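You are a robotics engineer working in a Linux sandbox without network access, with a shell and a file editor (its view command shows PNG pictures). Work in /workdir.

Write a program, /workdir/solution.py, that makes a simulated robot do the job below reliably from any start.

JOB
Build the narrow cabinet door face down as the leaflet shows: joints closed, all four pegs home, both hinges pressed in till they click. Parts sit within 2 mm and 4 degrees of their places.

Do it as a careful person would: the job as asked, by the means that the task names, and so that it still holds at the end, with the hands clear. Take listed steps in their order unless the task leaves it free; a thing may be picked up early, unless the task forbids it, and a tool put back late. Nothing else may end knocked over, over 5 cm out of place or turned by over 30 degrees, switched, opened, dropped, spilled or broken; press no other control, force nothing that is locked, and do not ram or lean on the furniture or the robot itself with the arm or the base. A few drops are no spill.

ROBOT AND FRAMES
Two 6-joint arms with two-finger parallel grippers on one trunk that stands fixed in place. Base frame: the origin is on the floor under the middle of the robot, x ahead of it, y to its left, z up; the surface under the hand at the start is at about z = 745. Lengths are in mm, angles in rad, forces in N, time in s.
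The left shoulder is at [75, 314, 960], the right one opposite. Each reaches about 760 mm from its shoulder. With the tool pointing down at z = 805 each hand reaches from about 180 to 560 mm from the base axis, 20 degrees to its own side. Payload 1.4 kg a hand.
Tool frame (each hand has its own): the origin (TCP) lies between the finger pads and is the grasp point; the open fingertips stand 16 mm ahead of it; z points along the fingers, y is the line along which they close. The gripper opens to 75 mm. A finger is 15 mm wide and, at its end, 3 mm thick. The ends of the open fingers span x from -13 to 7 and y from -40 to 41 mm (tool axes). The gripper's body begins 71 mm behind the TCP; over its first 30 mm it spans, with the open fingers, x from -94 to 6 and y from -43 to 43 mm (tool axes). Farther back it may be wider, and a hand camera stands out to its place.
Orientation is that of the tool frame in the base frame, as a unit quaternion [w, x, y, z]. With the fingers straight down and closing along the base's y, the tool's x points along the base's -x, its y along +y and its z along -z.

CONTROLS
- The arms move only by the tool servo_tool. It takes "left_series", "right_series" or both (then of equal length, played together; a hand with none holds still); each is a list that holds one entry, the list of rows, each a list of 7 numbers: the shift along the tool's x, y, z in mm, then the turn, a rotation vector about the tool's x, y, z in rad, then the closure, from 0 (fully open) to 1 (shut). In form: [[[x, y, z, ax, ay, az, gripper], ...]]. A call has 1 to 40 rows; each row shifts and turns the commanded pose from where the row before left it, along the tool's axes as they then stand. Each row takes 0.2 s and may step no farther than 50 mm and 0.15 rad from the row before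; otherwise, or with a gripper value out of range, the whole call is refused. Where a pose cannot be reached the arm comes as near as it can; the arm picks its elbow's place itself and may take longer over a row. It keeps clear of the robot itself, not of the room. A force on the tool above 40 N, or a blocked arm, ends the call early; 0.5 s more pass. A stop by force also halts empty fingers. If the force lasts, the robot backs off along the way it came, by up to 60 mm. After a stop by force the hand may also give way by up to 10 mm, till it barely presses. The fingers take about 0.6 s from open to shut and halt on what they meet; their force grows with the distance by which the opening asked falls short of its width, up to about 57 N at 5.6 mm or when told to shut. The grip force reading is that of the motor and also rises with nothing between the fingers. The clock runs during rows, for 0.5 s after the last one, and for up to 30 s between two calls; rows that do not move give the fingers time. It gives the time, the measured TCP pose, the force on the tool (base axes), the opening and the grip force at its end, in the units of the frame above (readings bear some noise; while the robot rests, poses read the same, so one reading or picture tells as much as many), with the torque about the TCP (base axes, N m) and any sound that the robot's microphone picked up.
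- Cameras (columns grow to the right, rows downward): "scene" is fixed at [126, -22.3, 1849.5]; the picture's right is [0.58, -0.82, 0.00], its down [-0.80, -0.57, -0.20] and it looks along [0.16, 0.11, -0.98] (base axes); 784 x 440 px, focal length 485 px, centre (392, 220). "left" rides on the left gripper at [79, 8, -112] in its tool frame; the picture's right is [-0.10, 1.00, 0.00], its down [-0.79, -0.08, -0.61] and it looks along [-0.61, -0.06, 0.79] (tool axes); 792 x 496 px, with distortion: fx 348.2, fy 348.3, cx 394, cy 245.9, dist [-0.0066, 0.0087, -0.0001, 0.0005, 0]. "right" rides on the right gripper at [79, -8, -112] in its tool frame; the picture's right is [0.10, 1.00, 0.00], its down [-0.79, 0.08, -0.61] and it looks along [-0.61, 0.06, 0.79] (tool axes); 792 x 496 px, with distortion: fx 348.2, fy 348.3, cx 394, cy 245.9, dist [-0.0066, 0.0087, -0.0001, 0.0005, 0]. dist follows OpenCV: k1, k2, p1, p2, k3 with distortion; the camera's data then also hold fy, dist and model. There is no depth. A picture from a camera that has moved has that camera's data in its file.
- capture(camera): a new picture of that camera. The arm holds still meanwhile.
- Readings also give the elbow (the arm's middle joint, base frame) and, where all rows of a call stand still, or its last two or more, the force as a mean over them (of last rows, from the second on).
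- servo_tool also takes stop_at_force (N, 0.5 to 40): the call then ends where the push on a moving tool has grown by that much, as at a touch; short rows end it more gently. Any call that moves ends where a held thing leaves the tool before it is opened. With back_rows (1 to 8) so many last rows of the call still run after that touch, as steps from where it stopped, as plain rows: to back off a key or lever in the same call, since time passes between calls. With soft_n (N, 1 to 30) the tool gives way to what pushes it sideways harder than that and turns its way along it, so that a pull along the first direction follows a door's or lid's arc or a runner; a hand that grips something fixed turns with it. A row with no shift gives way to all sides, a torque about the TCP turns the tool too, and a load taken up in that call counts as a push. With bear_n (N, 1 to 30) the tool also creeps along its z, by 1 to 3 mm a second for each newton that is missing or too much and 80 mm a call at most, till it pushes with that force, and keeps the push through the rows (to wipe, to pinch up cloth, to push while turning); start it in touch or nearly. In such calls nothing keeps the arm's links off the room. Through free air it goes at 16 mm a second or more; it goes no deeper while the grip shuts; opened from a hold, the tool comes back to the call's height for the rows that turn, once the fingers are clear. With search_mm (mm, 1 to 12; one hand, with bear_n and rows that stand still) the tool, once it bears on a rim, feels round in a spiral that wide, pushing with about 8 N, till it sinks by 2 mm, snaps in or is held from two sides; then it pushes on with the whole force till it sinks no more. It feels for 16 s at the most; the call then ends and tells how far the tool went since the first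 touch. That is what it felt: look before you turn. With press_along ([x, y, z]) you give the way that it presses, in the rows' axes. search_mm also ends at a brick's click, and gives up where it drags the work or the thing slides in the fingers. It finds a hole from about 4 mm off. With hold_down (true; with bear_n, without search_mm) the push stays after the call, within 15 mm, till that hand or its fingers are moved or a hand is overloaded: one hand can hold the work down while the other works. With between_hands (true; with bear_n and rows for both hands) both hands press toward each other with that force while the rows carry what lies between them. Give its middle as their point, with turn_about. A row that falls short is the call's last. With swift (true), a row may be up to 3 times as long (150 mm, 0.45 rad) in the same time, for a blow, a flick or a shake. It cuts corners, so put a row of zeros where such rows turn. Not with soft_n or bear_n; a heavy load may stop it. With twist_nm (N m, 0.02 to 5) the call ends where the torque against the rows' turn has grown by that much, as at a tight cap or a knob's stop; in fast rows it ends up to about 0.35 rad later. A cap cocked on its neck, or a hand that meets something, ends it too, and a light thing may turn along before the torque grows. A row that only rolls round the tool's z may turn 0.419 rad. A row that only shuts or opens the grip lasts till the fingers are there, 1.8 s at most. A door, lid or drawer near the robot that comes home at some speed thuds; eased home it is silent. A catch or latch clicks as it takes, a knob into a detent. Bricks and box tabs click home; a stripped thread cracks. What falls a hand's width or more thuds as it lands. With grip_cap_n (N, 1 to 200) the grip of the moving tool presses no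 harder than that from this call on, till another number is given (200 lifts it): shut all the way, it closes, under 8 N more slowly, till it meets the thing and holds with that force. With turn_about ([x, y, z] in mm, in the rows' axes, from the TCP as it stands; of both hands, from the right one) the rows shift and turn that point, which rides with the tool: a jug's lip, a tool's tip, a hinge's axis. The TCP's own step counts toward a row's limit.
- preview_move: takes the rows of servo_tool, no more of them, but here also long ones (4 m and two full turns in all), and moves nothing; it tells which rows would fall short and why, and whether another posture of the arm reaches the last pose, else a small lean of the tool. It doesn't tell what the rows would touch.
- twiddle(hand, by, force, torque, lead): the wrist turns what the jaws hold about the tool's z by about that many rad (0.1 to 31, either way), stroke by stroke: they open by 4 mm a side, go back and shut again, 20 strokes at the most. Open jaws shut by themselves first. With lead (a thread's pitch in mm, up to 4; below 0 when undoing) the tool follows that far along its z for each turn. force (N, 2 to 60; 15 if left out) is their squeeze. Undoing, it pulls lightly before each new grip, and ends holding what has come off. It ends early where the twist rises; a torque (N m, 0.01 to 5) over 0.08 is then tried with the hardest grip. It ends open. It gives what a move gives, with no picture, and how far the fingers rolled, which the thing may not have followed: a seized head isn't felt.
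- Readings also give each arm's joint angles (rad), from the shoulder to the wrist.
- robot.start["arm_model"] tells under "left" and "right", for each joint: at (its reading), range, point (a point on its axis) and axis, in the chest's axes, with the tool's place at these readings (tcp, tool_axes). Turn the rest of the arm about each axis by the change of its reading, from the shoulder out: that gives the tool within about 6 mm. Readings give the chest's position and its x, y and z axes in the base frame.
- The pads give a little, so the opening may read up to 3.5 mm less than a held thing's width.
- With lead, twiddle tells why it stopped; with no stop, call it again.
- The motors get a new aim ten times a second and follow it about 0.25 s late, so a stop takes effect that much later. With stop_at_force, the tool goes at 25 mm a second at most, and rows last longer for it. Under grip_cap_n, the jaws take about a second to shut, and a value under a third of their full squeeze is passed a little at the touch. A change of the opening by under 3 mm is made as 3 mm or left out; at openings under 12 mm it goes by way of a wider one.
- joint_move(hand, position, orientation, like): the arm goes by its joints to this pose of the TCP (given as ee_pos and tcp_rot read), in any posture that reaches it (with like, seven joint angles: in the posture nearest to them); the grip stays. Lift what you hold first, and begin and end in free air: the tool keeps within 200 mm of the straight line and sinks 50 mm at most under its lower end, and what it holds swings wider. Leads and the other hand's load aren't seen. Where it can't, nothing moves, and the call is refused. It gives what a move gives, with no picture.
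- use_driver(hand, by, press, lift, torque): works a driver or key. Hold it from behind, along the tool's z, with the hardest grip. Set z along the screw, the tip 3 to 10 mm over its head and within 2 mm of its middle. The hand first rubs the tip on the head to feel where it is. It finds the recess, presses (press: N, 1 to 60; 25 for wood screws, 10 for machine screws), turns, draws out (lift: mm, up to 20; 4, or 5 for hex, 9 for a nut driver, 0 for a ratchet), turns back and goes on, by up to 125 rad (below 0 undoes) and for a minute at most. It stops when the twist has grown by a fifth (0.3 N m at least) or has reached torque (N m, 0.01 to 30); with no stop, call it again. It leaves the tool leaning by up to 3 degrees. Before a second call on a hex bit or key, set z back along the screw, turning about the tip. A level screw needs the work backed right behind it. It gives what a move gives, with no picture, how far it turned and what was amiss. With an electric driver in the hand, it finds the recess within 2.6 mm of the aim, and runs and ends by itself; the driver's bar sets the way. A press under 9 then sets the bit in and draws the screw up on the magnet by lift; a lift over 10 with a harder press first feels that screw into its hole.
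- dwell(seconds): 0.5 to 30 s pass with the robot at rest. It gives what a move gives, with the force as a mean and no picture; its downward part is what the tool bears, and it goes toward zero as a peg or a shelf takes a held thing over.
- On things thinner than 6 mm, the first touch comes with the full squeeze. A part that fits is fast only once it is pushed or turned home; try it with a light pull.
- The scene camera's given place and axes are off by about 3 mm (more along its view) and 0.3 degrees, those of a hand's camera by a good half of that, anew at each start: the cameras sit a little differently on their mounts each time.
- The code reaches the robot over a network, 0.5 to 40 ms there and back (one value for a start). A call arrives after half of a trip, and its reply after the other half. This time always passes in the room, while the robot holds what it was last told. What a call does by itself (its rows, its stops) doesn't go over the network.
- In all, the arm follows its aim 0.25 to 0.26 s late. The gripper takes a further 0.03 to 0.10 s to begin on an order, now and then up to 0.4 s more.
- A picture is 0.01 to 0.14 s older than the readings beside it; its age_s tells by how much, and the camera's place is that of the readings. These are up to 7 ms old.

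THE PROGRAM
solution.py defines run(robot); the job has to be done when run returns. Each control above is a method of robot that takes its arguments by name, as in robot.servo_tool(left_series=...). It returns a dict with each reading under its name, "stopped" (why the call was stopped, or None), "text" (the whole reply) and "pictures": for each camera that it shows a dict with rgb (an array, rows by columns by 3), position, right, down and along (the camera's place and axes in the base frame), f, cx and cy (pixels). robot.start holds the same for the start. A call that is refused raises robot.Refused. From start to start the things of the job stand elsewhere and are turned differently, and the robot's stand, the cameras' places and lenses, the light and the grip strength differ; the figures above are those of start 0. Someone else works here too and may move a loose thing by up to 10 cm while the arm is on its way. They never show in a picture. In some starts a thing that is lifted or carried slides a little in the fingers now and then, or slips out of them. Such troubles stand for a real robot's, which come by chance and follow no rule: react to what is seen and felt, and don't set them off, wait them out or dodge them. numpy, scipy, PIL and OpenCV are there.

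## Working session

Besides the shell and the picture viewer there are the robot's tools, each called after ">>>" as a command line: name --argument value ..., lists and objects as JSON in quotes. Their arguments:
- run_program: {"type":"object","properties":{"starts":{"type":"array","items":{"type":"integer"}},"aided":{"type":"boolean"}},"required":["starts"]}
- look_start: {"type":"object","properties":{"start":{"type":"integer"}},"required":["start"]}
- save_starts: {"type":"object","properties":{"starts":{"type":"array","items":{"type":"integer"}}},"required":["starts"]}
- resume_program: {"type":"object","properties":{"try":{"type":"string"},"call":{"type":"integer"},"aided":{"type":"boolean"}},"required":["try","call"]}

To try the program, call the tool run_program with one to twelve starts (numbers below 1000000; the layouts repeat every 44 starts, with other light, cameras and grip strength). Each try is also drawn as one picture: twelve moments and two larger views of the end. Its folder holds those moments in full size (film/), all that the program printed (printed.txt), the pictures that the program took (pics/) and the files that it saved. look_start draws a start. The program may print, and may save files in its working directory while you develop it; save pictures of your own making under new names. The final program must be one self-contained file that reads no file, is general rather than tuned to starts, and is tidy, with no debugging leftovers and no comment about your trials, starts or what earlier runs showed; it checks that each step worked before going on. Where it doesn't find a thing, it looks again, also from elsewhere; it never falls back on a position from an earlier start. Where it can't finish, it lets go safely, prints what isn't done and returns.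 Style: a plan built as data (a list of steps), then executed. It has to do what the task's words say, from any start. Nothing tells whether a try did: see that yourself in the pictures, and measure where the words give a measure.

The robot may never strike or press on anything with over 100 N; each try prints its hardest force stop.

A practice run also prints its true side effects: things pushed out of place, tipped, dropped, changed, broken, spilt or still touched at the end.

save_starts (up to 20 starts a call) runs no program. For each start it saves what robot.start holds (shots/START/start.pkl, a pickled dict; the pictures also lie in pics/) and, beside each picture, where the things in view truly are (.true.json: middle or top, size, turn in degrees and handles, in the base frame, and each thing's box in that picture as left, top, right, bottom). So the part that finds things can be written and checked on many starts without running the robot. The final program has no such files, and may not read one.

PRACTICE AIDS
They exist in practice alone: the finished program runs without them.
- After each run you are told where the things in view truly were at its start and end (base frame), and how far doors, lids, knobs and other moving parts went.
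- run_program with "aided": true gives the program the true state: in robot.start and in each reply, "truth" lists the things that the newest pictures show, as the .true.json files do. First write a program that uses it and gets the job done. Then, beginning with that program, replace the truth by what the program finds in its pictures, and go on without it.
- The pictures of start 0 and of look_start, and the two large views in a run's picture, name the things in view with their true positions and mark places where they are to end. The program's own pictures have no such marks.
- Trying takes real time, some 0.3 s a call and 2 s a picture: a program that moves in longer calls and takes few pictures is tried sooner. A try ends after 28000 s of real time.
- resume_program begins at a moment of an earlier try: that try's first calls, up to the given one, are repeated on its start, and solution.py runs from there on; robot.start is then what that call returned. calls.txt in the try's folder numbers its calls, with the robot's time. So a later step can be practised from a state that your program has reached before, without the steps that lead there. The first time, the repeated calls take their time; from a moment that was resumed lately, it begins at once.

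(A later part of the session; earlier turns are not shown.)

```bash
cd /workdir; cat src/p9_job.py
```

```text
from p8_hands import *
# ---------------------------------------------------------------- the job

DOOR_ZONE = Body([box((-185, 30), (-168, 168), (0, 80))], 10)
MOST_TRIES = 8
PUSHED = variances(5, 2, 0.1, 0.001, 0.001, 0.02)
HOPS = ((0, 0), (-1.7, 0), (0, 0), (1.7, 0), (-0.5, 1.5), (-0.5, -1.5), (-3.2, 0))
IN_HOLE = variances(0.2, 0.2, 2, 0.01, 0.01, 0.001)


class Job(Hands):
    def __init__(self, robot):
        super().__init__(robot, door_parts())
        self.bored, self.plain, self.panel = self.things[:3]
        self.rails, self.hinges, self.pegs = self.things[3:5], self.things[5:7], self.things[7:]
        self.views, self.passed, self.tries, self.left = [], set(), collections.Counter(), []

    def on_bench(self, x, y, z=10.0):
        return apply(self.bench.T, (x, y, z))

    def first_look(self, arm):
        """Looks for the bored stile from high above, before anything is known of the arm's errors."""
        side = SIDE[arm.hand]
        guesses = [at(x, y, BOARD_Z, yaw) for x in (440, 500, 560, 620) for y in (-80, 50, 180) for yaw in (-0.08, 0, 0.08)]
        for x, y, z, pitch in ((370, 40 + 90 * side, 940, -25), (340, 40 + 30 * side, 980, -12), (420, 40 + 150 * side, 970, -32)):
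            self.travel(arm, inverse(arm.hand, pose(ry(pitch * DEG) @ DOWN, (x, y, z))))
            view = self.picture(arm)
            fit = locate(view, BORED_STILE, guesses, variances(60, 60, 40, 0.12, 0.12, 0.12), 90, (), 12)
            fit = refine(view, BORED_STILE, fit.T, fit.T, variances(60, 60, 40, 0.12, 0.12, 0.12), (), (12, 8, 5, 3, 2, 2))
            if fit.score < 0.65 or fit.shown < 0.5:
                continue
            if not self.bored.known:
                self.chart.put(self.bored, at(*fit.T[:2, 3], BOARD_Z, yaw_of(fit.T)), FLAT + variances(60, 60, 0, 0, 0, 0))
                self.chart.tie(self.bench, self.bored, variances(1, 1, 0.05, 0.0003, 0.0003, 0.003))
                self.bored.known = self.bench.known = True
            self.chart.update(view, self.bored, fit)
            self.measure(view, self.bench)
            return
        raise Setback('the bored stile is not to be seen')

    def calibrate(self, hand):
        arm = self.arms[hand == 'left']
        side = SIDE[hand]
        self.first_look(arm)
        views = []
        for y, distance, toward in ((40, 300, (-0.5, -0.4, 0.8)), (100, 260, (-0.4, 0.5, 0.8)), (0, 240, (-0.8, 0.2, 0.55))):
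            views.append(self.look_at(self.on_bench(0, y * side), distance, arms=[arm], toward=unit(np.array(toward) * (1, side, 1)), unlike=views))
        spots = {'left': ((-190, 120), (-190, 340), (0, 360)), 'right': ((-190, -130), (-190, -300), (-50, -290))}[hand]
        for x, y in spots:
            self.views.append(self.look_at(self.on_bench(x, y), 330, arms=[arm], toward=unit(np.array([-0.3, 0, 1.0]))))

    def survey(self):
        for hand in ('right', 'left'):
            self.calibrate(hand)
        for peg, (x, y) in zip(self.pegs, PEG_STORE):
            self.chart.tie(peg, self.bench, variances(1, 1, 0.3, 0.01, 0.01, 0.001), at(x, y))
            peg.known, peg.missed = True, False
        for thing in [self.panel, self.plain] + self.rails + self.hinges:
            self.spot(self.views, thing)
        self.views = []

    def refresh(self):
        """Finds what has gone missing; nothing is fitted while a thing that was seen before lies nobody knows where."""
        for thing in self.things:
            if thing.missed and not thing.seat and not self.find(thing) and thing in self.chart.things:
                thing.missed = True
                self.tries[self.left[0]] += 3
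                raise Setback('the %s is lost' % thing.name)

    def loose(self, things):
        """Those of the things that are still to be fitted; if none of them has been found, they are sought anew."""
        things = [thing for thing in things if not thing.joined]
        found = [thing for thing in things if thing.known] or [thing for thing in things[:1] if self.find(thing)]
        if not found:
            self.tries[self.left[0]] += 3
            raise Setback('the %s is not to be found' % things[0].name)
        return found

    def choice(self, things, seat, reach):
        """The one of several like things that has entered this joint, or else the loose ones."""
        return [thing for thing in things if thing.joined and np.linalg.norm(self.off(thing, seat)[:2]) < reach] or self.loose(things)

    def in_door(self, T):
        return inv(self.bored.T) @ T

    def stir(self):
        """Allows for the door having been pushed, and its parts against each other."""
        parts = [self.bored] + [thing for thing in self.resting() if thing.joined and not thing.seat]
        self.chart.jolt(parts, STIRRED)
        for thing in parts:
            self.chart.loosen(thing, STIRRED / 9)

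    def review(self, thing):
        """Looks at a thing from above after it was pushed."""
        thing.missed = thing not in self.inspect(thing, 200).seen

    def report(self):
        note('door', *['%s %s %.1f;' % (t.name[:3], self.in_door(t.T)[:3, 3].round(1), yaw_of(self.in_door(t.T)) / DEG) for t in self.things if t.joined and not t.seat], 'stile', (inv(self.bench.T) @ self.bored.T)[:3, 3].round(1))

    def make_room(self, xs, ys, *but):
        zone = Body([box(xs, ys, (0, 80))], 10)
        for thing in self.resting(self.bored, *but):
            if not thing.joined and clearance(thing.shape, thing.T, zone, self.bench.T, 1) < 0:
                self.move_aside(thing, DOOR_ZONE)

    @staticmethod
    def off(thing, seat):
        """How far a thing lies from a seat, along the axes of the seat's base."""
        return gap(seat.offset, inv(seat.base.T) @ thing.T)

    def miss(self, things, seats, *tolerance):
        """How many tolerances the best placed of the things lies from the nearest of the seats."""
        return min([np.inf] + [abs(self.off(thing, seat) / tolerance).max() for thing in things if thing.known for seat in seats])

    # ---- the bored stile

    def bored_miss(self):
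        if self.panel.seat:
            return 0.0
        return self.miss([self.bored], [Place(self.bench, at(x=2))], 7, 12, 3, 0.05, 0.05, 0.035)

    def lay_bored(self):
        self.make_room((-62, 30), (-168, 168))
        if self.miss(self.loose([self.bored]), [Place(self.bench, at(x=-12))], 18, 11, 3, 0.05, 0.05, 0.12) > 1:
            arm, (place,) = self.fetch([self.bored], [[Place(self.bench, at(x=-12))]])
            self.set_down(arm, place, place)
        x = (inv(self.bench.T) @ self.bored.T)[0, 3]
        self.push(Place(self.bench, at(x - 26)), 19, 8 - x, 5)
        self.chart.tie(self.bored, self.bench, PUSHED, at(x=5))
        self.review(self.bored)

    # ---- the rails

    def rail_seat(self, side):
        return Place(self.bored, at(-50, 124 * side, 0, np.pi * (side < 0)))

    def rail_miss(self, side):
        return self.miss(self.rails, [self.rail_seat(side)], 1.6, 1.5, 2, 0.05, 0.05, 0.035)

    def fit_rail(self, side):
        seat = self.rail_seat(side)
        rail = min(self.choice(self.rails, seat, 60), key=lambda rail: np.linalg.norm(self.off(rail, seat)[:2]))
        before, tip = seat.moved(-32, -2 * side), (52 * side, 0, 9.5)
        self.make_room((-145, -26), (80 * side, 168 * side), rail)
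        views = []
        while rail.groove < 1.2 and not rail.joined and len(views) < 4:
            side_on = rail.T[:3, 1] * (-1) ** len(views) * -np.sign(rail.T[0, 1] + 1e-9)
            views.append(self.inspect(rail, 170, side_on + UP, views))
        arm, _ = self.fetch([rail], [[before, seat]])
        if not rail.joined:
            self.lower(arm, before)
            self.steer(arm, before.moved(z=1.2), tip, (1.5, 0.7, 0.7, 0.012, 0.012, 0.01))
        point, (ahead, left) = apply(arm.hold, tip), self.bored.T[:3, :2].T
        rail.joined = True
        arm.straight(self.tool_for(arm, seat.moved(-25, -2 * side)), 3.0, free=False, pace=4.0)
        for outward in (0.7, 1.8, -0.5):
            self.shove(arm, self.tool_for(arm, seat.moved(-25, outward * side)), left * side, 1.5, point)
            self.shove(arm, self.tool_for(arm, seat.moved(7, 0.5 * outward * side)), ahead, 8, point)
            arm.ease(ahead)
            self.stir()
            self.check_load(arm)
            off = self.off(rail, seat)
            note('depth', off)
            if off[0] > -10:
                break
            arm.straight(self.tool_for(arm, seat.moved(-25, off[1])), free=False)
        self.let_go(arm, WIDE)
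        self.report()
        tell('rail', 'bored')

    # ---- the panel

    def panel_seats(self):
        return [Place(self.bored, at(-50, 0, 0, yaw)) for yaw in (0, np.pi)]

    def panel_miss(self):
        return self.miss([self.panel], self.panel_seats(), 2.2, 2.5, 2, 0.05, 0.05, 0.03)

    def enter_panel(self):
        self.make_room((-162, -26), (-112, 112), self.panel)
        goals = [[seat.moved(-60), seat.moved(-22)] for seat in self.panel_seats()]
        arm, (before, inside) = self.fetch([self.panel] if self.panel.joined else self.loose([self.panel]), goals)
        if self.panel.joined:
            arm.straight(self.tool_for(arm, before.moved(z=0.5)), 4.0, free=False, pace=6.0)
        else:
            self.lower(arm, before)
        self.steer(arm, before.moved(z=1.2), (0, 0, 9), (1.5, 0.7, 0.7, 0.004, 0.012, 0.008))
        ahead = self.bored.T[:3, 0]
        arm.straight(self.tool_for(arm, before.moved(z=-0.5)), free=False)
        self.panel.joined = True
        self.shove(arm, self.tool_for(arm, inside.moved(z=-0.5)), ahead, 3, arm.hold[:3, 3], enough=2)
        arm.ease(ahead)
        self.stir()
        self.let_go(arm, 6)
        self.report()
        tell('rail', 'bored', 'panel')

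    def has_entered(self, thing, x):
        return thing.joined and not thing.missed and self.in_door(thing.T)[0, 3] > x

    def push_home(self, thing, x, beyond, most):
        """Pushes a part that has entered its joints on to x, and beyond that if the door gives way."""
        T, (half, _, height) = self.in_door(thing.T), thing.shape.high
        self.push(Place(self.bored, at(T[0, 3] - half, T[1, 3])), height, x - T[0, 3] + beyond, most)
        self.chart.tie(thing, self.bored, PUSHED, at(x, T[1, 3], 0, np.pi * (T[0, 0] < 0)))
        self.stir()
        self.review(thing)
        self.report()
        tell('rail', 'stile', 'panel')

    def fit_panel(self):
        if not self.has_entered(self.panel, -85):
            self.enter_panel()
        if self.has_entered(self.panel, -85):
            self.push_home(self.panel, -50, 0.5, 4)

    # ---- the plain stile

    def plain_miss(self):
        return self.miss([self.plain], [Place(self.bored, at(-100, 0, 0, np.pi))], 1.4, 2, 2, 0.05, 0.05, 0.01)

    def enter_plain(self):
        self.make_room((-182, -74), (-160, 160), self.plain)
        goal = [Place(self.bored, at(x, 0, 0, np.pi)) for x in (-132, -116)]
        arm, _ = self.fetch([self.plain] if self.plain.joined else self.loose([self.plain]), [goal])
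        if self.plain.joined:
            arm.straight(self.tool_for(arm, goal[0].moved(z=0.5)), 4.0, free=False, pace=6.0)
        else:
            self.lower(arm, goal[0])
        tips = [apply(self.in_door(rail.T), (-52 * np.sign(self.in_door(rail.T)[0, 0]), 0, 0)) for rail in self.rails]
        note('tips', tips)
        before, inside = (place.moved(y=np.mean(tips, 0)[1]) for place in goal)
        self.steer(arm, before.moved(z=1.2), (0, 0, 9), (1.5, 0.4, 0.7, 0.005, 0.012, 0.005))
        ahead = self.bored.T[:3, 0]
        self.plain.joined = True
        for aside in (0, 1, -1, 2, -2):
            arm.settle(self.tool_for(arm, before.moved(2, aside, 0.3)), (1.5, 0.4, 0.8, 0.006, 0.015, 0.006), arm.hold[:3, 3], free=False)
            self.shove(arm, self.tool_for(arm, inside.moved(y=aside, z=-0.3)), ahead, 4, arm.hold[:3, 3], enough=1)
            arm.ease(ahead)
            self.stir()
            self.check_load(arm)
            self.report()
            if self.has_entered(self.plain, -119):
                break
        self.let_go(arm, 5)
        self.report()

    def fit_plain(self):
        if not self.has_entered(self.plain, -120):
            self.enter_plain()
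        if self.has_entered(self.plain, -120):
            for thing in self.rails + [self.panel]:
                seats = self.panel_seats() if thing is self.panel else [self.rail_seat(side) for side in (1, -1)]
                thing.seat = min(seats, key=lambda seat: np.linalg.norm(self.off(thing, seat)))
            self.push_home(self.plain, -100, 8, 12)

    # ---- pegs and hinges

    def find_hole(self, arm, seat, rim, twist):
        """Sets the load's end into its hole, whose rim lies so high over the seat; tries around, most along the line of sight."""
        thing = arm.load
        note('hold', arm.hand, arm.hold[:3, 3], rotvec(arm.tool[:3, :3] @ DOWN) / DEG)
        self.lower(arm, seat.moved(z=rim + 1), 16)
        for far, aside in HOPS:
            fall, sight = arm.fall(arm.hold[:3, 3]), unit((thing.T - arm.tool @ self.chart.mount[arm.hand])[:3, 3] * (1, 1, 0))
            hole = seat.moved(*(far * sight + aside * np.cross(UP, sight)) @ seat.base.T[:3, :3])
            over = hole.moved(*(rim * UP - 3 * fall) @ seat.base.T[:3, :3])
            ok = self.steer(arm, over, (0, 0, 0), (0.35, 0.35, 1.2, 0.02, 0.02, twist), fall)
            note('over', ok, self.off(thing, over), arm.hold[:3, 3], np.sqrt(np.diag(thing.slack))[:3])
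            arm.stoop(self.off(thing, seat)[2] - rim + 4, arm.hold[:3, 3])
            note('stooped', self.off(thing, seat), arm.force)
            self.shove(arm, self.tool_for(arm, hole.moved(z=rim - 7)), -UP, 4, arm.hold[:3, 3], 2.5)
            arm.ease(-UP)
            self.check_load(arm)
            note('touch', self.off(thing, seat), arm.hold[:3, 3])
            if self.off(thing, seat)[2] < rim - 3:
                thing.joined = True
                return
            arm.straight(raised(arm.tool, 3), free=False)
        raise Setback('the %s does not find its hole' % thing.name)

    def seated_miss(self, things, seat):
        return 0.0 if any(thing.seat and np.linalg.norm(self.off(thing, seat)[:3]) < 1 for thing in things) else np.inf

    def peg_seat(self, stile, side):
        return Place(self.bored, at(-12, 124 * side, 3)) if stile == 'bored' else Place(self.plain, at(-12, -124 * side, 3))

    def peg_miss(self, *hole):
        return self.seated_miss(self.pegs, self.peg_seat(*hole))

    def fit_peg(self, *hole):
        seat = self.peg_seat(*hole)
        pegs = self.choice(self.pegs, seat, 10)
        if pegs[0].joined:
            self.push_home(self.plain, -100, 8, 12)
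        goals = [[Place(seat.base, seat.offset @ at(z=z, yaw=yaw * DEG)) for z in (20, 0)] for yaw in range(0, 360, 15)]
        arm, (_, seat) = self.fetch(pegs, goals)
        peg = arm.load
        if not peg.joined:
            self.find_hole(arm, seat, 16, 0.05)
        for force in (7, 13, 19):
            self.shove(arm, self.tool_for(arm, seat.moved(z=-3)), -UP, 4, arm.hold[:3, 3], 3.0)
            arm.press(force, arm.hold[:3, 3])
            arm.ease(-UP, 0)
            self.stir()
            self.check_load(arm)
            height = self.off(peg, seat)[2]
            note('pressed', force, self.off(peg, seat), arm.hold[:3, 3])
            if height < 1.5:
                break
        seen = self.let_go(arm, SNUG, seat.moved(z=max(height, 0)), IN_HOLE)
        note('left', seen, self.off(peg, seat))
        tell('peg', 'stile')
        if self.off(peg, seat)[2] < 2:
            peg.seat = seat

    def hinge_seat(self, side):
        return Place(self.bored, at(3.5, 62 * side, 8))

    def hinge_miss(self, side):
        return self.seated_miss(self.hinges, self.hinge_seat(side))

    def fit_hinge(self, side):
        seat = self.hinge_seat(side)
        arm, _ = self.fetch(self.choice(self.hinges, seat, 15), [[seat.moved(z=15), seat]])
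        hinge, arm.heard = arm.load, ''
        if not hinge.joined:
            self.find_hole(arm, seat, 11, 0.012)
        try:
            self.shove(arm, self.tool_for(arm, seat.moved(z=-2)), -UP, 4, arm.hold[:3, 3], 3.0)
            for force in (10, 16, 22, 28, 33):
                if not arm.clicked:
                    arm.press(force, arm.hold[:3, 3])
                    note('press', force, self.off(hinge, seat), arm.force, arm.heard, arm.reply['stopped'])
        finally:
            hinge.seat = seat if arm.clicked else None
        arm.ease(-UP)
        self.stir()
        if not hinge.seat:
            self.check_load(arm)
            arm.straight(self.tool_for(arm, seat.moved(z=25)), 3.0, free=False, pace=6.0)
            hinge.joined = False
            raise Setback('the hinge does not click')
        self.let_go(arm, SNUG)
        tell('hinge', 'stile')

    # ---- carrying out a plan

    def attempt(self, action, *args, recoveries=3):
        """Runs an action and returns whether it worked; after a setback, frees the hands."""
        try:
            action(*args)
            return True
        except (Setback, self.robot.Refused) as trouble:
            print('Setback: %s' % trouble)
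            note('SETBACK %s' % trouble)
        if recoveries:
            self.attempt(self.free_hands, recoveries=recoveries - 1)
        return False

    def undone(self, plan):
        """The steps from the first one that is not done; one that has passed its check is allowed more slack."""
        for k, step in enumerate(plan):
            if step.miss(self, *step.args) > (3 if step in self.passed else 1):
                self.passed.discard(step)
                return plan[k:]
            if step not in self.passed: note('PASSED', step.name); checkpoint(step)
            self.passed.add(step)
        return []

    def advance(self, plan):
        self.refresh()
        self.left = self.undone(plan)
        for step in self.left[:1]:
            self.tries[step] += 1
            if self.tries[step] <= MOST_TRIES:
                note('STEP', step.name, self.tries[step], step.miss(self, *step.args))
                step.do(self, *step.args)

    def execute(self, plan):
        """Works at the first step that is not done, till all are done or one has failed too often; returns the rest."""
        self.left = plan
        if any(self.attempt(self.survey) for _ in range(3)):
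            for _ in range(5 * len(plan)):
                if self.left and self.tries[self.left[0]] <= MOST_TRIES:
                    self.attempt(self.advance, plan)
        for arm in self.arms:
            any(self.attempt(self.park, arm) for _ in range(2))
        return self.left


Step = collections.namedtuple('Step', 'name miss do args')

PLAN = [Step('bored stile against the fence', Job.bored_miss, Job.lay_bored, ()),
        Step('left rail', Job.rail_miss, Job.fit_rail, (1,)),
        Step('right rail', Job.rail_miss, Job.fit_rail, (-1,)),
        Step('panel', Job.panel_miss, Job.fit_panel, ()),
        Step('plain stile', Job.plain_miss, Job.fit_plain, ()),
        Step('far left peg', Job.peg_miss, Job.fit_peg, ('bored', 1)),
        Step('far right peg', Job.peg_miss, Job.fit_peg, ('bored', -1)),
        Step('near right peg', Job.peg_miss, Job.fit_peg, ('plain', -1)),
        Step('near left peg', Job.peg_miss, Job.fit_peg, ('plain', 1)),
        Step('left hinge', Job.hinge_miss, Job.fit_hinge, (1,)),
        Step('right hinge', Job.hinge_miss, Job.fit_hinge, (-1,))]


def run(robot):
    left = Job(robot).execute(PLAN)
    print('Not done: ' + ', '.join(step.name for step in left) if left else 'The door is built.')
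```

```bash
cd /workdir; cat devrun.py off.py tt.py nt.sh t_plan.py; ls runs | tail -8
```

```text
"""dev harness: logs calls and views, saves checkpoints"""
import sys,pickle,time,os,traceback,copyreg,io
sys.path.insert(0,'/workdir/src')
import numpy as np
np.set_printoptions(precision=2,suppress=True,linewidth=200)
import p9_job as M
from p9_job import *
from dev import truth_pose
class Tap:
    limit=1150
    def __init__(self,robot):
        self.r=robot; self.start=robot.start; self.Refused=robot.Refused; self.n=0; self.truth=robot.start.get('truth'); self.log=[]; self.pic=None; self.all={}; self.time=0
    def __getattr__(self,name):
        if name.startswith('__'): raise AttributeError(name)
        f=getattr(self.r,name)
        def call(**k):
            if self.n>=self.limit: raise RuntimeError('call limit')
            r=f(**k); self.n+=1
            if name=='capture':
                self.truth=r.get('truth'); self.pic=r['pictures'][k['camera']]
            else:
                self.time=r.get('time',self.time); self.log.append((self.n,name,{a:b for a,b in r.items() if a not in('pictures','truth')}))
            return r
        return call
SHARED={k:v for k,v in vars(M).items() if isinstance(v,Body)}
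class P(pickle.Pickler):
    def persistent_id(s,o):
        if isinstance(o,Tap): return 'tap'
        if isinstance(o,Body):
            for k,v in SHARED.items():
                if v is o: return k
class U(pickle.Unpickler):
    def persistent_load(s,k): return s.tap if k=='tap' else SHARED[k]
STATE={}
def hook(J,tap):
    shots=STATE.setdefault('shots',[]); STATE['J']=J; STATE['tap']=tap
    pic,look=type(J).picture,type(J).look
    def picture(self,arm):
        v=pic(self,arm); p=dict(tap.pic); p['rgb']=cv2.imencode('.png',p['rgb'])[1]
        v.shot=dict(n=tap.n,pic=p,truth=tap.truth,arm=v.arm,q=v.q,effort=v.effort,opening=arm.opening,camera=v.camera,tool=v.tool,things=[],wanted=[]); shots.append(v.shot); return v
    def look_(self,arm,*w):
        before={t:t.T for t in self.things}
        v=look(self,arm,*w); self.chart.aim(v)
        v.shot.update(camera=v.camera,tool=v.tool,wanted=[self.things.index(t) for t in w],things=[(t.name,(v.tool@arm.hold if t is arm.load else t.T),v.seen[t].score if t in v.seen else None,t is arm.load) for t in self.things+[self.bench] if t.known]); return v
    type(J).picture=picture; type(J).look=look_
def save(name):
    J,tap=STATE['J'],STATE['tap']; views=J.views; J.views=[]
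    with open(name+'.ckpt','wb') as f: P(f).dump((J,tap.n))
    J.views=views; note('ckpt',name,'call',tap.n)
def begin(robot,ckpt=None):
    tap=Tap(robot)
    if ckpt:
        u=U(open(ckpt,'rb')); u.tap=tap; J,tap.n=u.load()
        fresh=door_parts()
        for a in J.arms: a.unsure=getattr(a,'unsure',LEAD_SPREAD.copy())
        for a,b in zip(J.things,fresh): a.grips,a.rests,a.least,a.weight=b.grips,b.rests,b.least,b.weight
    else: J=Job(tap)
    hook(J,tap); return J,tap
def end():
    tap=STATE['tap']
    pickle.dump(dict(shots=STATE['shots'],start=dict(tap.start),log=tap.log,trace=TRACE),open('log.pkl','wb'))
    open('notes.txt','w').write('\n'.join(NOTES)+'\n')
NOTES=[]
def note(*a):
    if 'tap' not in STATE: return
    NOTES.append('[%d] '%STATE['tap'].n+' '.join(('%.2f'%x if isinstance(x,float) else str(x)) for x in a))
    if not isinstance(STATE['tap'].r.start,dict) or STATE['tap'].r.start: open('notes.txt','a').write(NOTES[-1]+'\n')
import builtins; builtins.note=note
TRACE=[]
def trace(arm,way,before,free):
    if 'tap' in STATE: TRACE.append(dict(n=STATE['tap'].n,hand=arm.hand,way=way,before=before,free=free,aim=arm.aim.copy(),strain=arm.strain.copy(),q=arm.q.copy(),bias=arm.bias.copy(),friction=arm.friction.copy(),in_step=arm.in_step,force=arm.force,load=arm.load.name if arm.load else None))
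builtins.trace=trace
def truths():
    out={}
    for s in STATE['shots']:
        for t in s['truth'] or []: out[(t['name'],tuple(t['centre']))]=t
    return list(out.values())
def cheat(J):
    T=truths(); A=J.bored.T@inv([truth_pose(t) for t in T if 'bored' in t['name']][0])
    for key,ths in (('plain',[J.plain]),('panel',[J.panel]),('rail',J.rails),('hinge',J.hinges)):
        for th,t in zip(ths,[t for t in T if key in t['name']]):
            J.chart.put(th,A@truth_pose(t),variances(2,2,2,.05,.05,.03) if key=='hinge' else variances(2,2,.1,.001,.001,.02)); th.known=True
def survey(J):
    J.spot=lambda *a: None; J.survey(); del J.spot; cheat(J)
def tell(*keys):
    tap=STATE['tap']; note('TRUTH',*['%s %s y%d t%d;'%(t['name'].split()[-2][:5]+t['name'].split()[-1][:3],[int(c) for c in t['centre']],t['yaw']+90,t['tilt']) for t in tap.truth or [] if any(k in t['name'] for k in keys)])
builtins.tell=tell
builtins.checkpoint=lambda step: save('s%d'%(PLAN.index(step)))
from devrun import *
import devrun
class Dummy:
    start={}; Refused=Exception
def ck(path): return begin(Dummy(),'/workdir/runs/'+path+'.ckpt')[0]
"""tt.py run a b keys: truth in the door frame per shot, when it changes"""
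import sys,pickle,numpy as np
run=sys.argv[1].replace('_','_start'); a,b=map(int,sys.argv[2:4]); keys=sys.argv[4:]
B=None; last=None
for s in pickle.load(open(f'/workdir/runs/{run}/log.pkl','rb'))['shots']:
    for t in s['truth'] or []:
        if 'bored' in t['name']: B=t
    if B is None or not a<=s['n']<=b: continue
    y=np.radians(B['yaw']+90); c,n=np.cos(y),np.sin(y); out=[]
    for t in s['truth'] or []:
        if any(k in t['name'] for k in keys):
            d=np.array(t['centre'])-B['centre']
            if np.hypot(d[0]+50,d[1])<200: out.append('%s %.1f %.1f %.1f y%.1f t%.1f;'%(t['name'].split()[-1][:3],c*d[0]+n*d[1],-n*d[0]+c*d[1],t['centre'][2]-754,(t['yaw']-B['yaw']+90)%180-90,t['tilt']))
    o='B %s %s '%(B['centre'][:2],B['yaw']+90)+' '.join(out)
    if o!=last: print(s['n'],o)
    last=o
#!/bin/bash
# notes without shove lines
for r in "$@"; do echo "== $r"; grep -v -e ' shove ' -e '^ *[~^]' -e 'ckpt' /workdir/runs/$r/notes.txt | grep -v '^  File "solution' | cut -c1-230 | tail -${N:-40}; done
"""plans every layout with the true places, teleporting"""
import sys,time
from off import *
from truth import things
from dev import start_of
class R:
    def __init__(s,st): s.start=st
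def setup(s):
    J=Job(R(start_of(s))); T=things(s); S=variances(1,1,1,.01,.01,.01)
    bench=[np.array(t['centre'])+(d,0,0) for t in T for k,d in (('layout',13),('bored',0),('leaflet',-150)) if k in t['name']][0]; B=at(bench[0],bench[1],754)
    J.chart.put(J.bench,B,S); J.bench.known=True; J.chart.put(J.bored,B@at(5),S); J.bored.known=True
    for key,ths in (('plain',[J.plain]),('panel',[J.panel]),('rail',J.rails),('hinge',J.hinges)):
        for th,t in zip(ths,[t for t in T if key in t['name']]): J.chart.put(th,truth_pose(t),S); th.known=True
    for p,(x,y) in zip(J.pegs,PEG_STORE): J.chart.put(p,B@at(x,y),S); p.known=True
    return J
def go(J,th,goals,final=None):
    if not th.known: return '?'
    out=''
    for k in range(5):
        c,a,g,tg,fin=J.choose(th,goals,3)
        if a is None: out+='FAIL(%s t%d y%d)'%(J.in_door(th.T)[:2,3].round(),tilt_of(th.T)/DEG,yaw_of(th.T)/DEG); tg=goals[0]; break
        out+=a.hand[0]
        if fin: out+='%d'%(np.arccos(-(tg[-1].T@g.T)[2,2])/DEG); break
        th.T=tg[1].T
    th.T=(final or tg[-1]).T; th.joined=True; return out
def near(J,c,seat): return min([t for t in c if not t.joined],key=lambda t:np.linalg.norm(J.off(t,seat)[:2]) if t.known else 1e9)
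for s in map(int,sys.argv[1:] if __name__=="__main__" else []):
    J=setup(s); t=time.process_time(); out=[]
    for side in (1,-1):
        seat=J.rail_seat(side); out.append(go(J,near(J,J.rails,seat),[[seat.moved(-32,-2*side),seat]]))
    out.append(go(J,J.panel,[[Place(J.bored,at(x,0,0,yaw)) for x in (-110,-72)] for yaw in (0,np.pi)],Place(J.bored,at(-50))))
    out.append(go(J,J.plain,[[Place(J.bored,at(x,0,0,np.pi)) for x in (-132,-116)]],Place(J.bored,at(-100,0,0,np.pi)))); out.append('|')
    if not J.plain.known: J.chart.put(J.plain,J.bored.T@at(-100,0,0,np.pi),np.eye(6)); J.plain.known=True
    for step in PLAN[5:9]:
        seat=J.peg_seat(*step.args); goals=[[Place(seat.base,seat.offset@at(z=z,yaw=yaw*DEG)) for z in (20,0)] for yaw in range(0,360,15)]
        out.append(go(J,min([p for p in J.pegs if not p.joined],key=lambda p:J.choose(p,goals,3)[0]),goals))
    out.append('|')
    for side in (1,-1):
        seat=J.hinge_seat(side); goals=[[seat.moved(z=15),seat]]
        out.append(go(J,min([p for p in J.hinges if not p.joined],key=lambda p:J.choose(p,goals,3)[0] if p.known else 1e9),goals))
    print(s,J.bench.T[:2,3],' '.join(out),'%.0fs'%(time.process_time()-t),flush=True)
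028_start9
029_start13
030_start0
030_start17
030_start22
030_start30
030_start38
030_start9
```

```bash
cd /workdir; cat t_fric4.py; grep -n -i -e shove -e SETBACK -e depth runs/030_start17/notes.txt | sed -n 1,45p | cut -c1-190
```

```text
from t_fric import *
from scipy.optimize import minimize
D=data('runs/030_*')
def load(h,q):
    out=loads(h,q); return np.r_[0,(out[4]-350)/300,(out[4]-out[2]-200)/300,(out[6]-out[3])/300,0,0]
S=[]
for key,E in D.items():
    R=[]
    for e in E:
        R.append((e['free'] and e['in_step'] and abs(e['force'][2])<3.5,e['way'],e['q']-e['before'],1000*(e['aim']-e['strain']-e['q']),load(key[1],e['q'])))
    S.append(R)
C=[]
for j in range(6):
    X=np.array([[1,w[j],l[j],w[j]*l[j],y[j]] for R in S for ok,w,mv,y,l in R if ok and w[j] and abs(mv[j])>.002]); c=np.linalg.lstsq(X[:,:4],X[:,4],rcond=None)[0]; C.append(c); print(j,c,(X[:,4]-X[:,:4]@c).std())
C=np.array(C)
def run(j,sb,sf,r,rate,floor,pb,pf):
    err=[]
    for R in S:
        x=np.zeros(2); P0=np.diag([sb**2,sf**2]); P=P0+np.diag([pb**2,pf**2]); 
        x=np.zeros(4); P=np.diag([sb**2,sf**2,pb**2,pf**2]); P0=np.diag([sb**2,sf**2,0,0])
        for ok,w,mv,y,l in R:
            k=np.exp(-rate*np.linalg.norm(mv)-floor); F=np.array([k,k,1,1]); x=x*F; P=P*F*F[:,None]+(1-k*k)*P0
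            if not ok or not w[j]: continue
            H=np.array([1,w[j],1,w[j]]); m=y[j]-C[j]@(1,w[j],l[j],w[j]*l[j])-H@x
            if abs(mv[j])<=.002 and m*w[j]<=0: continue
            err.append((m,np.linalg.norm(mv)<0.08)); m=np.clip(m,-15,15)
            K=P@H/(H@P@H+r*r); x=x+K*m; P=P-np.outer(K,H@P)
    err=np.array(err); return np.sqrt((err[err[:,1]>0,0]**2).mean()),np.sqrt((err[err[:,1]==0,0]**2).mean())
for j in range(6):
    print(j,'none',np.array(run(j,0,0,3,1,.05,0,0)),'const',np.array(run(j,0,0,3,1,.05,1,1.5)),end=' ')
    best=sorted((sum(np.array(run(j,sb,sf,3,rate,fl,1,1.5))*(2,1)),sb,sf,rate,fl) for sb in(.7,1.5,3) for sf in (.7,1.5,3) for rate in(2,10) for fl in(.03,.2))[:2]
    print([(b[1:],np.round(run(j,b[1],b[2],3,b[3],b[4],1,1.5),2).tolist()) for b in best],np.round(run(j,1.5,1.5,3,10,.05,1,1.5),2).tolist())
    old=np.array([(1000*(e['aim']-e['strain']-e['q']-e['bias']-e['friction']*e['way'])[j],np.linalg.norm(e['q']-e['before'])<.08) for E in D.values() for e in E if e['free'] and e['in_step'] and e['way'][j] and abs(e['force'][2])<3.5])
    print('     as run',old[old[:,1]>0,0].std().round(2),old[old[:,1]==0,0].std().round(2))
14:[66] shove 4.77 0.00 [ 3.1  4.8  0.4 -2.8  0.6  3. ] [0. 0. 0.] [ 2.87 -0.61 -1.34]
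15:[67] shove 5.73 0.00 [-0.   5.7 -0.4 -0.9  4.8  2.9] [ 0.47 -0.    0.07] [ 2.65 -0.47 -0.25]
16:[68] shove 5.49 1.00 [ 0.3  5.5 -0.2  2.   1.9  3.4] [ 0.23 -0.    0.03] [ 2.32 -0.2  -2.34]
17:[69] shove 4.48 1.00 [ 0.3  4.5  1.   5.  -1.   3.3] [ 0.12 -0.    0.02] [ 2.22  0.83 -2.35]
18:[70] shove -3.16 0.60 [ -2.6  -3.1  -1.4  -6.4   1.7 -11.4] [ 0.06 -0.    0.01] [-2.28  1.31  1.67]
19:[70] shove 29.42 0.00 [ 29.4  -3.7  -1.4  -6.4   1.7 -11.4] [0. 0. 0.] [-2.28  1.31  1.67]
20:[71] shove 31.87 0.00 [31.9  1.7 -0.1  6.8 -3.2  3.5] [-0.   -0.53 -0.21] [ 1.67 -1.64 -0.65]
21:[72] shove 30.46 0.00 [30.5  0.5 -1.1  5.6 -0.2  2.7] [-0.   -0.24 -0.22] [-2.94  0.68  0.62]
22:[73] shove 30.83 0.00 [30.8  1.3 -0.5  3.4  5.4  3.8] [-0.   -0.14 -0.4 ] [ 0.81 -0.18 -2.79]
23:[74] shove 31.63 0.00 [31.6  0.6  0.7  1.9 -2.7  1.1] [ 0.    0.07 -0.48] [ 2.58 -0.14 -1.37]
24:[75] shove 31.57 1.00 [31.6  0.7  1.7  0.8 -5.   1.8] [ 0.    0.04 -0.24] [ 3.1  -0.54 -1.26]
25:[76] shove 25.05 1.00 [25.  -1.7 -2.  -2.  17.4 -5.6] [0.   0.17 0.01] [-2.54  1.11  1.38]
26:[77] shove 25.41 1.00 [25.4 -1.5  0.7 -4.1  7.5 -1.4] [-0.   -0.06 -0.3 ] [ 2.76 -1.69 -0.46]
27:[78] shove 24.17 1.00 [24.2  0.9 -0.1  1.5  5.8  1.9] [-0.   -0.26 -0.2 ] [ 2.97 -1.2  -0.48]
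28:[79] shove 25.62 2.35 [ 25.6   0.4   1.3  -2.7 -15.7   4.3] [-0.   -0.13 -0.1 ] [ 4.07 -1.07 -1.04]
29:[80] shove 24.15 2.35 [24.2  0.8 -1.   1.6 -2.8  1.8] [-0.   -0.05  0.1 ] [-0.55  1.18  1.02]
30:[81] shove 23.78 2.35 [23.8  1.1 -1.1  3.1 -1.  -0. ] [ 0.    0.1  -0.05] [-0.72  1.43  1.65]
31:[82] shove 24.53 2.35 [24.5  1.  -0.4  2.2 -3.   2. ] [ 0.    0.28 -0.22] [-0.15  1.54  1.31]
32:[83] shove 24.93 4.17 [24.9  1.   0.7  0.8 -5.   4.1] [ 0.    0.28 -0.22] [ 6.08 -0.65 -1.18]
33:[84] shove 23.19 4.17 [23.2  0.8 -1.1  4.1  0.3  3.1] [ 0.    0.46 -0.11] [1.08 1.98 0.6 ]
34:[85] shove 24.57 4.17 [24.6  0.5  1.1  3.2 -3.2  3.3] [ 0.    0.6  -0.28] [ 4.83  1.   -2.74]
35:[86] shove 24.25 6.63 [24.3  0.2  0.9  1.8 -5.7  2.5] [ 0.    0.3  -0.14] [ 7.71 -0.32 -0.95]
36:[87] shove 24.94 9.95 [ 24.9   0.2   1.2  -1.5 -12.7   2.9] [ 0.    0.15 -0.07] [10.55 -0.86 -0.62]
37:[89] depth [-20.61  -2.56   0.67   0.     0.01  -0.01]
38:[90] shove 3.05 0.00 [-1.5  3.1  0.1  1.7 -4.  -2.1] [0. 0. 0.] [-2.89  0.5   0.48]
39:[91] shove 2.74 0.00 [-1.6  2.7 -0.4  1.6  2.9 -2.6] [-0.23  0.    0.01] [-3.03  0.76  0.81]
40:[92] shove 4.28 0.00 [-0.9  4.3 -0.2  1.4  3.6  1.1] [-0.47  0.   -0.04] [-3.09  0.67  1.03]
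41:[93] shove 3.95 1.00 [-0.7  4.  -0.8  0.9  5.8  4.4] [-0.24  0.   -0.02] [-2.81  1.6   0.79]
42:[94] shove -1.29 0.60 [-1.  -1.3 -0.3 -5.3  3.7 -4.8] [-0.12  0.   -0.01] [-1.65  1.09  1.23]
43:[94] shove 31.03 0.00 [31.  -2.3 -0.3 -5.3  3.7 -4.8] [0. 0. 0.] [-1.65  1.09  1.23]
44:[95] shove 32.11 0.00 [32.1  1.2  1.6  1.5 -3.4  1.6] [-0.   -0.32 -0.05] [ 2.73 -1.04 -0.93]
45:[96] shove 30.63 0.00 [30.6 -0.  -0.2  2.7 -0.1  0.5] [-0.   -0.11  0.19] [-2.57  1.57  1.02]
46:[97] shove 30.26 1.00 [30.3  0.7  1.1 -2.2 -1.4  1.6] [-0.   -0.05  0.09] [ 2.56 -0.89 -0.37]
47:[98] shove 28.00 1.00 [28.   0.4 -0.6  0.8 -0.6  0.7] [0.   0.08 0.26] [-1.46  1.27  1.53]
48:[99] shove 28.99 2.35 [29.   1.4  1.2  2.3 -5.8  6.5] [0.   0.04 0.13] [ 4.78 -1.14 -0.44]
49:[100] shove 28.02 2.35 [28.   0.6 -0.3  4.9 -4.   3. ] [0.   0.27 0.3 ] [-0.36  1.74  1.26]
50:[101] shove 28.11 4.17 [28.1  0.3  0.2  2.9 -9.1  2.5] [0.   0.13 0.15] [ 6.15 -0.81 -0.95]
51:[102] shove 29.51 6.63 [ 29.5   0.4   1.4   2.2 -15.5   2.2] [0.   0.07 0.08] [ 7.28 -0.28 -0.56]
52:[103] SETBACK the left arm was stopped: stopped in row 8 (left hand): the arm was blocked; the commanded pose is now the measured one
56:[119] shove 2.37 0.00 [-4.8  2.4 -2.   4.8 14.1  0.5] [0. 0. 0.] [-3.25  1.61  0.39]
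57:[120] shove 3.41 0.00 [-1.4  3.4 -0.6  2.7  4.7  0.2] [-0.72 -0.   -0.29] [-2.47  1.21 -0.31]
58:[121] shove 2.73 0.00 [ 1.8  2.7 -0.3  1.6 -1.7 -2.3] [-0.93 -0.   -0.38] [-3.37  0.68 -0.49]
59:[122] shove 2.01 0.00 [ 2.8  2.   0.8 -1.4 -2.9 -2.2] [-0.67 -0.   -0.43] [ 2.16 -0.71 -1.57]
60:[123] shove 2.99 0.00 [ 2.3  3.   0.3  3.2 -6.8  2.8] [-0.25 -0.   -0.31] [ 2.15 -0.28 -1.6 ]
61:[124] shove 2.10 0.00 [ 0.9  2.1  0.2 -0.2 -2.5 -3.6] [ 0.1   0.   -0.26] [ 2.36 -0.63 -0.67]
```

```bash
cd /workdir; for r in runs/02[6-9]* runs/030*; do echo "$r: $(grep -e ' depth' -e SETBACK $r/notes.txt | grep -e depth -e 'arm was' | awk '{gsub(/[\[\]]/," "); printf "%s:%s,%s | ", $1,$3,$4}')"; done; cat t_fric.py | head -20; python3 t_fric4.py 2>&1 | head -6
```

```text
runs/026_start3: 
runs/027_start3: 
runs/028_start0: 102:0.72,0.2 | 141:-0.35,-0.23 | 877:the,left | 
runs/028_start13: 91:-0.03,-0.05 | 137:-0.81,0.17 | 
runs/028_start17: 115:2.38,-0.39 | 159:-21.33,2.63 | 187:-0.33,0.02 | 
runs/028_start30: 86:0.36,-0.38 | 140:-0.04,-0.17 | 
runs/028_start41: 126:-0.17,-0.06 | 190:-0.07,0.38 | 
runs/028_start9: 91:0.23,0. | 239:-0.16,-0.18 | 
runs/029_start13: 
runs/030_start0: 109:0.19,0.22 | 152:-0.21,0.24 | 
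runs/030_start17: 89:-20.61,-2.56 | 103:the,left | 144:-0.56,0.18 | 185:-0.38,0.16 | 
runs/030_start22: 104:-0.34,0.39 | 145:-0.23,-0.18 | 
runs/030_start30: 97:0.29,0.22 | 147:-0.27,0.08 | 
runs/030_start38: 91:1.25,0.36 | 141:-0.43,0.29 | 
runs/030_start9: 94:-0.02,0.34 | 142:0.41,0.33 | 
import sys,pickle,glob
sys.path.insert(0,'src')
from p9_job import *
np.set_printoptions(precision=1,suppress=True,linewidth=200)
def data(pat):
    D={}
    for run in sorted(glob.glob(pat)):
        for e in pickle.load(open(run+'/log.pkl','rb')).get('trace',[]):
            D.setdefault((run,e['hand']),[]).append(e)
    return D
def loads(h,q):
    L=links(h,q); out=[np.hypot(*(F[:2,3]-L[0][:2,3])) for F in L]
    return out
if __name__=='__main__':
    D=data('runs/030_*')
    for key,E in D.items():
        E=[e for e in E if e['free'] and e['in_step'] and abs(e['force'][2])<2.5]
        print(key,len(E))
        if len(E)<25: continue
        for j in range(6):
0 [-0.9  6.1  0.   0. ] 2.882414536998295
1 [-3.1 21.6 -7.9 20.3] 4.39259210103208
2 [-2.5 14.4 -5.3  6.6] 6.30040194671117
3 [ 0.3 13.2 -3.   6. ] 5.268617270688877
4 [ 0.1 14.8  0.   0. ] 3.9215793551945737
5 [-0.7 13.5  0.   0. ] 3.363402608376745grep: runs/026_start3/notes.txt: No such file or directory
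```

```bash
cd /workdir; for r in runs/030_start0 runs/030_start22 runs/030_start38 runs/030_start9 runs/030_start30; do echo $r; awk '/STEP (left|right) rail/{p=1} / depth/{p=0; print ""} p&&/ shove/{printf "%.0f/%.1f ", $3,$4}' $r/notes.txt; done; awk '/STEP panel/{p=1} /PASSED plain/{p=0} p' runs/030_start22/notes.txt | awk '/ shove/{printf "%.1f/%.1f ", $3,$4; next} {print ""; print}' | cut -c1-250
```

```text
runs/030_start0
6/0.0 6/0.0 7/1.0 6/1.0 0/0.6 33/0.0 31/0.0 30/0.0 30/0.0 29/0.0 29/1.0 24/0.6 23/0.6 23/0.6 22/0.6 21/0.6 21/0.6 18/0.6 14/0.6 14/0.6 10/0.4 7/0.4 7/0.4 7/0.4 7/0.4 4/0.4 2/0.4 2/0.4 3/0.4 3/1.5 3/3.0 1/3.0 1/5.1 1/5.1 1/7.8 1/11.6 
4/0.0 3/0.0 4/1.0 2/1.0 0/1.0 32/0.0 30/0.0 28/0.0 25/0.0 23/0.0 23/1.0 21/1.0 19/1.0 13/0.6 10/0.6 7/0.6 6/0.6 6/1.8 6/3.4 8/5.7 7/5.7 7/8.6 
runs/030_start22
3/0.0 3/0.0 3/0.0 3/1.0 2/1.0 2/2.4 32/0.0 31/0.0 31/0.0 32/0.0 32/0.0 32/0.0 32/0.0 32/0.0 28/0.0 29/0.0 29/0.0 28/0.0 28/1.0 23/0.6 22/0.6 19/0.6 16/0.6 12/0.4 9/0.4 6/0.4 3/0.4 2/0.4 3/1.5 3/3.0 2/5.1 2/7.8 3/11.6 
4/0.0 3/1.0 -1/0.6 29/0.0 29/0.0 27/0.0 25/0.0 22/0.0 21/0.0 19/0.0 20/0.0 20/1.0 15/0.6 11/0.6 8/0.6 6/0.6 6/1.8 6/3.4 6/3.4 6/5.7 7/8.6 
runs/030_start38
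0/0.0 34/0.0 33/0.0 33/0.0 31/0.0 26/0.0 23/0.0 21/0.0 20/0.0 18/0.0 18/1.0 10/0.6 9/0.6 5/0.4 4/0.4 2/0.4 2/0.4 2/0.4 1/0.4 1/0.4 1/0.4 1/0.4 2/0.4 2/1.5 2/3.0 1/3.0 -1/3.0 
5/0.0 2/0.0 2/1.0 -2/0.6 30/0.0 32/0.0 30/0.0 28/0.0 25/0.0 22/0.0 19/0.0 16/0.0 16/0.0 15/0.0 14/1.0 10/0.6 8/0.6 7/1.8 8/3.4 8/3.4 8/5.7 8/8.6 
runs/030_start9
5/0.0 4/1.0 0/0.6 31/0.0 28/0.0 25/0.0 23/0.0 19/0.0 15/0.0 12/0.0 9/0.0 6/0.0 3/0.0 3/0.0 3/1.0 3/1.0 3/2.4 2/2.4 2/4.2 2/6.6 2/9.9 
3/0.0 3/1.0 -2/1.0 33/0.0 31/0.0 30/0.0 30/0.0 28/0.0 26/0.0 23/0.0 24/0.0 21/0.0 18/0.0 17/0.0 15/0.0 13/0.0 11/0.0 8/0.0 7/0.0 7/0.0 8/0.0 8/1.0 7/1.0 7/2.4 7/4.2 7/6.6 7/9.9 
runs/030_start30
4/0.0 4/0.0 4/0.0 4/0.0 4/0.0 4/0.0 4/0.0 4/0.0 4/0.0 3/1.0 -1/0.6 36/0.0 37/1.0 31/0.6 27/0.6 24/0.6 21/0.6 20/0.6 18/0.6 18/0.6 15/0.6 14/0.6 11/0.6 11/0.6 10/0.6 8/0.6 5/0.6 3/0.6 2/1.8 2/3.4 1/5.7 1/8.6 
4/0.0 4/1.0 4/1.0 3/1.0 3/2.4 32/0.0 32/0.0 33/0.0 32/0.0 31/0.0 29/0.0 27/0.0 26/0.0 26/0.0 24/0.0 22/0.0 19/0.0 17/0.0 14/0.0 14/0.0 13/0.0 15/0.0 14/0.0 9/0.0 7/0.0 7/1.0 7/2.4 7/4.2 7/6.6 7/9.9 

[148] STEP panel 1 113.88

[148] fetch panel right 4.43 True [ -50.44 -284.71    0.08] 0.01 grip [-0.   -4.73 20.15] [ 0.    0.34 -0.94]

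[155] took panel right True 57.80 [-0.19  0.46  0.42 -0.02  0.23 -0.09]
37.2/0.0 37.5/0.0 34.2/0.0 30.6/0.0 26.4/0.0 24.5/0.0 21.7/0.0 19.4/0.0 17.3/0.0 15.7/0.0 13.9/0.0 11.7/0.0 9.7/0.0 6.8/0.0 4.7/0.0 3.0/0.0 1.7/0.0 
[186] door pan [-73.2   0.6   0.1] -0.1; rai [-50.2 124.3   0.1] -0.0; rai [ -50.  -124.7    0.1] 179.9; stile [ 6.4 -1.2  0. ]

[186] TRUTH boredsti [506, 96, 763] y0 t0; doorrai [456, 220, 763] y0 t0; doorrai [456, -29, 763] y180 t0; doorpan [433, 96, 760] y0 t0;

[186] push left 70 [ 0.57  0.   -0.82] [-14.39   0.    20.8 ]
29.3/0.0 26.7/0.0 24.1/0.0 21.2/0.0 19.3/0.0 16.6/0.0 16.6/0.0 15.1/0.0 10.9/0.0 10.4/0.0 10.7/0.0 10.7/0.0 10.7/0.0 10.8/0.0 9.5/0.0 8.9/1.0 6.1/1.0 1.8/1.0 -1.9/0.6 
[215] door pan [-50.    1.5   0. ] 0.4; rai [-50.1 124.6   0. ] 0.1; rai [ -50.2 -124.2    0.1] 179.7; stile [ 4.7 -0.9  0.1]

[215] TRUTH boredsti [506, 96, 763] y0 t0; plainsti [466, 486, 763] y-88 t0; doorrai [456, 220, 763] y0 t0; doorrai [456, -29, 763] y180 t0; doorpan [456, 97, 760] y0 t0;

[215] PASSED panel

[215] ckpt s3 call 215

[215] STEP plain stile 1 195.34

[215] fetch plain stile left 7.65 True [-40.33 390.68   0.1 ] 0.01 grip [-0.   -3.   19.68] [ 0.    0.17 -0.98]

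[228] took plain stile left True 51.80 [-0.05 -0.05  0.85  0.02  0.08  0.06]

[233] tips [array([-102.08,  124.57,    0.02]), array([-102.41, -123.92,    0.09])]
15.4/0.0 14.6/0.0 12.9/0.0 10.1/0.0 10.0/1.0 5.3/0.6 4.7/0.6 -0.7/0.4 
[248] door pla [-115.6   -0.     1.1] -179.9; pan [-50.2   1.3   0. ] 0.4; rai [-50.1 124.4   0. ] 0.0; rai [ -50.5 -124.4    0.1] 179.7; stile [6.  1.  0.1]

[251] door pla [-115.5   -0.6    0.1] 179.9; pan [-50.1   1.3   0. ] 0.4; rai [-50.1 124.4   0. ] 0.0; rai [ -50.5 -124.4    0.1] 179.7; stile [5.7 1.1 0.1]

[251] push left 70 [ 0.57  0.   -0.82] [-14.89   0.    20.8 ]
27.3/0.0 25.4/0.0 24.0/0.0 24.1/1.0 19.4/1.0 17.9/1.0 17.8/1.0 13.8/1.0 8.4/0.6 8.9/0.6 8.4/1.8 8.3/1.8 8.4/3.4 8.1/3.4 8.4/3.4 8.8/3.4 7.8/5.7 6.9/5.7 8.3/5.7 8.5/5.7 7.0/5.7 7.4/5.7 8.3/8.6 7.8/8.6 8.7/8.6 8.4/8.6 8.5/8.6 8.5/8.6 8.8/8.6 8.3/12.6 
[288] door pla [-100.3    0.1    0. ] -180.0; stile [6.  0.2 0.1]

[288] TRUTH boredsti [506, 96, 763] y0 t0; plainsti [406, 95, 763] y180 t0; doorrai [456, 220, 763] y0 t0; doorrai [456, -29, 763] y180 t0; doorpan [456, 97, 760] y0 t0;
```

```bash
cd /workdir; for r in runs/028_* runs/029* runs/030_start22; do echo "$r: $(grep -e ' touch ' -e 'STEP.*\(peg\|hinge\)' -e ' hold ' $r/notes.txt | awk '/STEP/{printf "\n  %s %s %s: ", $3,$4,$5; next} /hold/{sub(/.*\] \[/,""); printf "[%s ", $0; next} {gsub(/[\[\]]/," "); printf "%.0f ", $5}')"; done
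```

```text
runs/028_start0: 
  far left peg: [ 0.04 -9.75 -0.36] 9 
  far right peg: [-11.64 -28.73 -44.42] 7 
  near right peg: [  7.87 -18.98  44.16] 8 
  near left peg: [ -0.13 -11.09  -0.82] 8 
  left hinge 1: [ -0.59 -18.78  -0.72] 12 14 12 12 
  left hinge 2: [-22.11 -35.65 -56.75] 25 
  left hinge 3: 
  left hinge 4: 
  left hinge 5: 
  left hinge 6: 
  left hinge 7: 
  left hinge 8: 
runs/028_start13: 
  far left peg: [ 0.15 -9.68  0.06] 7 
  far right peg: [ 15.53 -38.22  43.09] 6 
  near right peg: [ -7.88 -19.3  -44.05] 9 
  near left peg: [ 0.12 -0.05 60.46] 10 
  left hinge 1: [ 38.14 -37.59  83.39] 4 
  right hinge 1: [ 38.6  -38.5   83.77] 3 
runs/028_start17: 
  far left peg: [-11.77 -28.31 -44.63] 9 
  far right peg: [-25.61 -44.55 -56.5 ] 10 
  near right peg: 
  near right peg: [  5.43 -39.72  14.14] 
  near right peg: 
  near right peg: 
  near right peg: 
  near right peg: 
  near right peg: 
  near right peg: 
runs/028_start30: 
runs/028_start41: 
runs/028_start9: 
runs/029_start13: 
runs/030_start22: 
  far left peg: [  0.31   0.61 -59.66] 8 
  far right peg: [ 15.37  15.26 -89.04] 15 14 15 7 
  near right peg: [ -2.54 -10.38 -30.  ] 8 
  near left peg: [ -0.13   0.31 -74.9 ] 10 
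  left hinge 1: [-16.27 -15.12 -87.73] 1 
  right hinge 1: [-11.69 -17.28 -60.95] 12 11 6 
```

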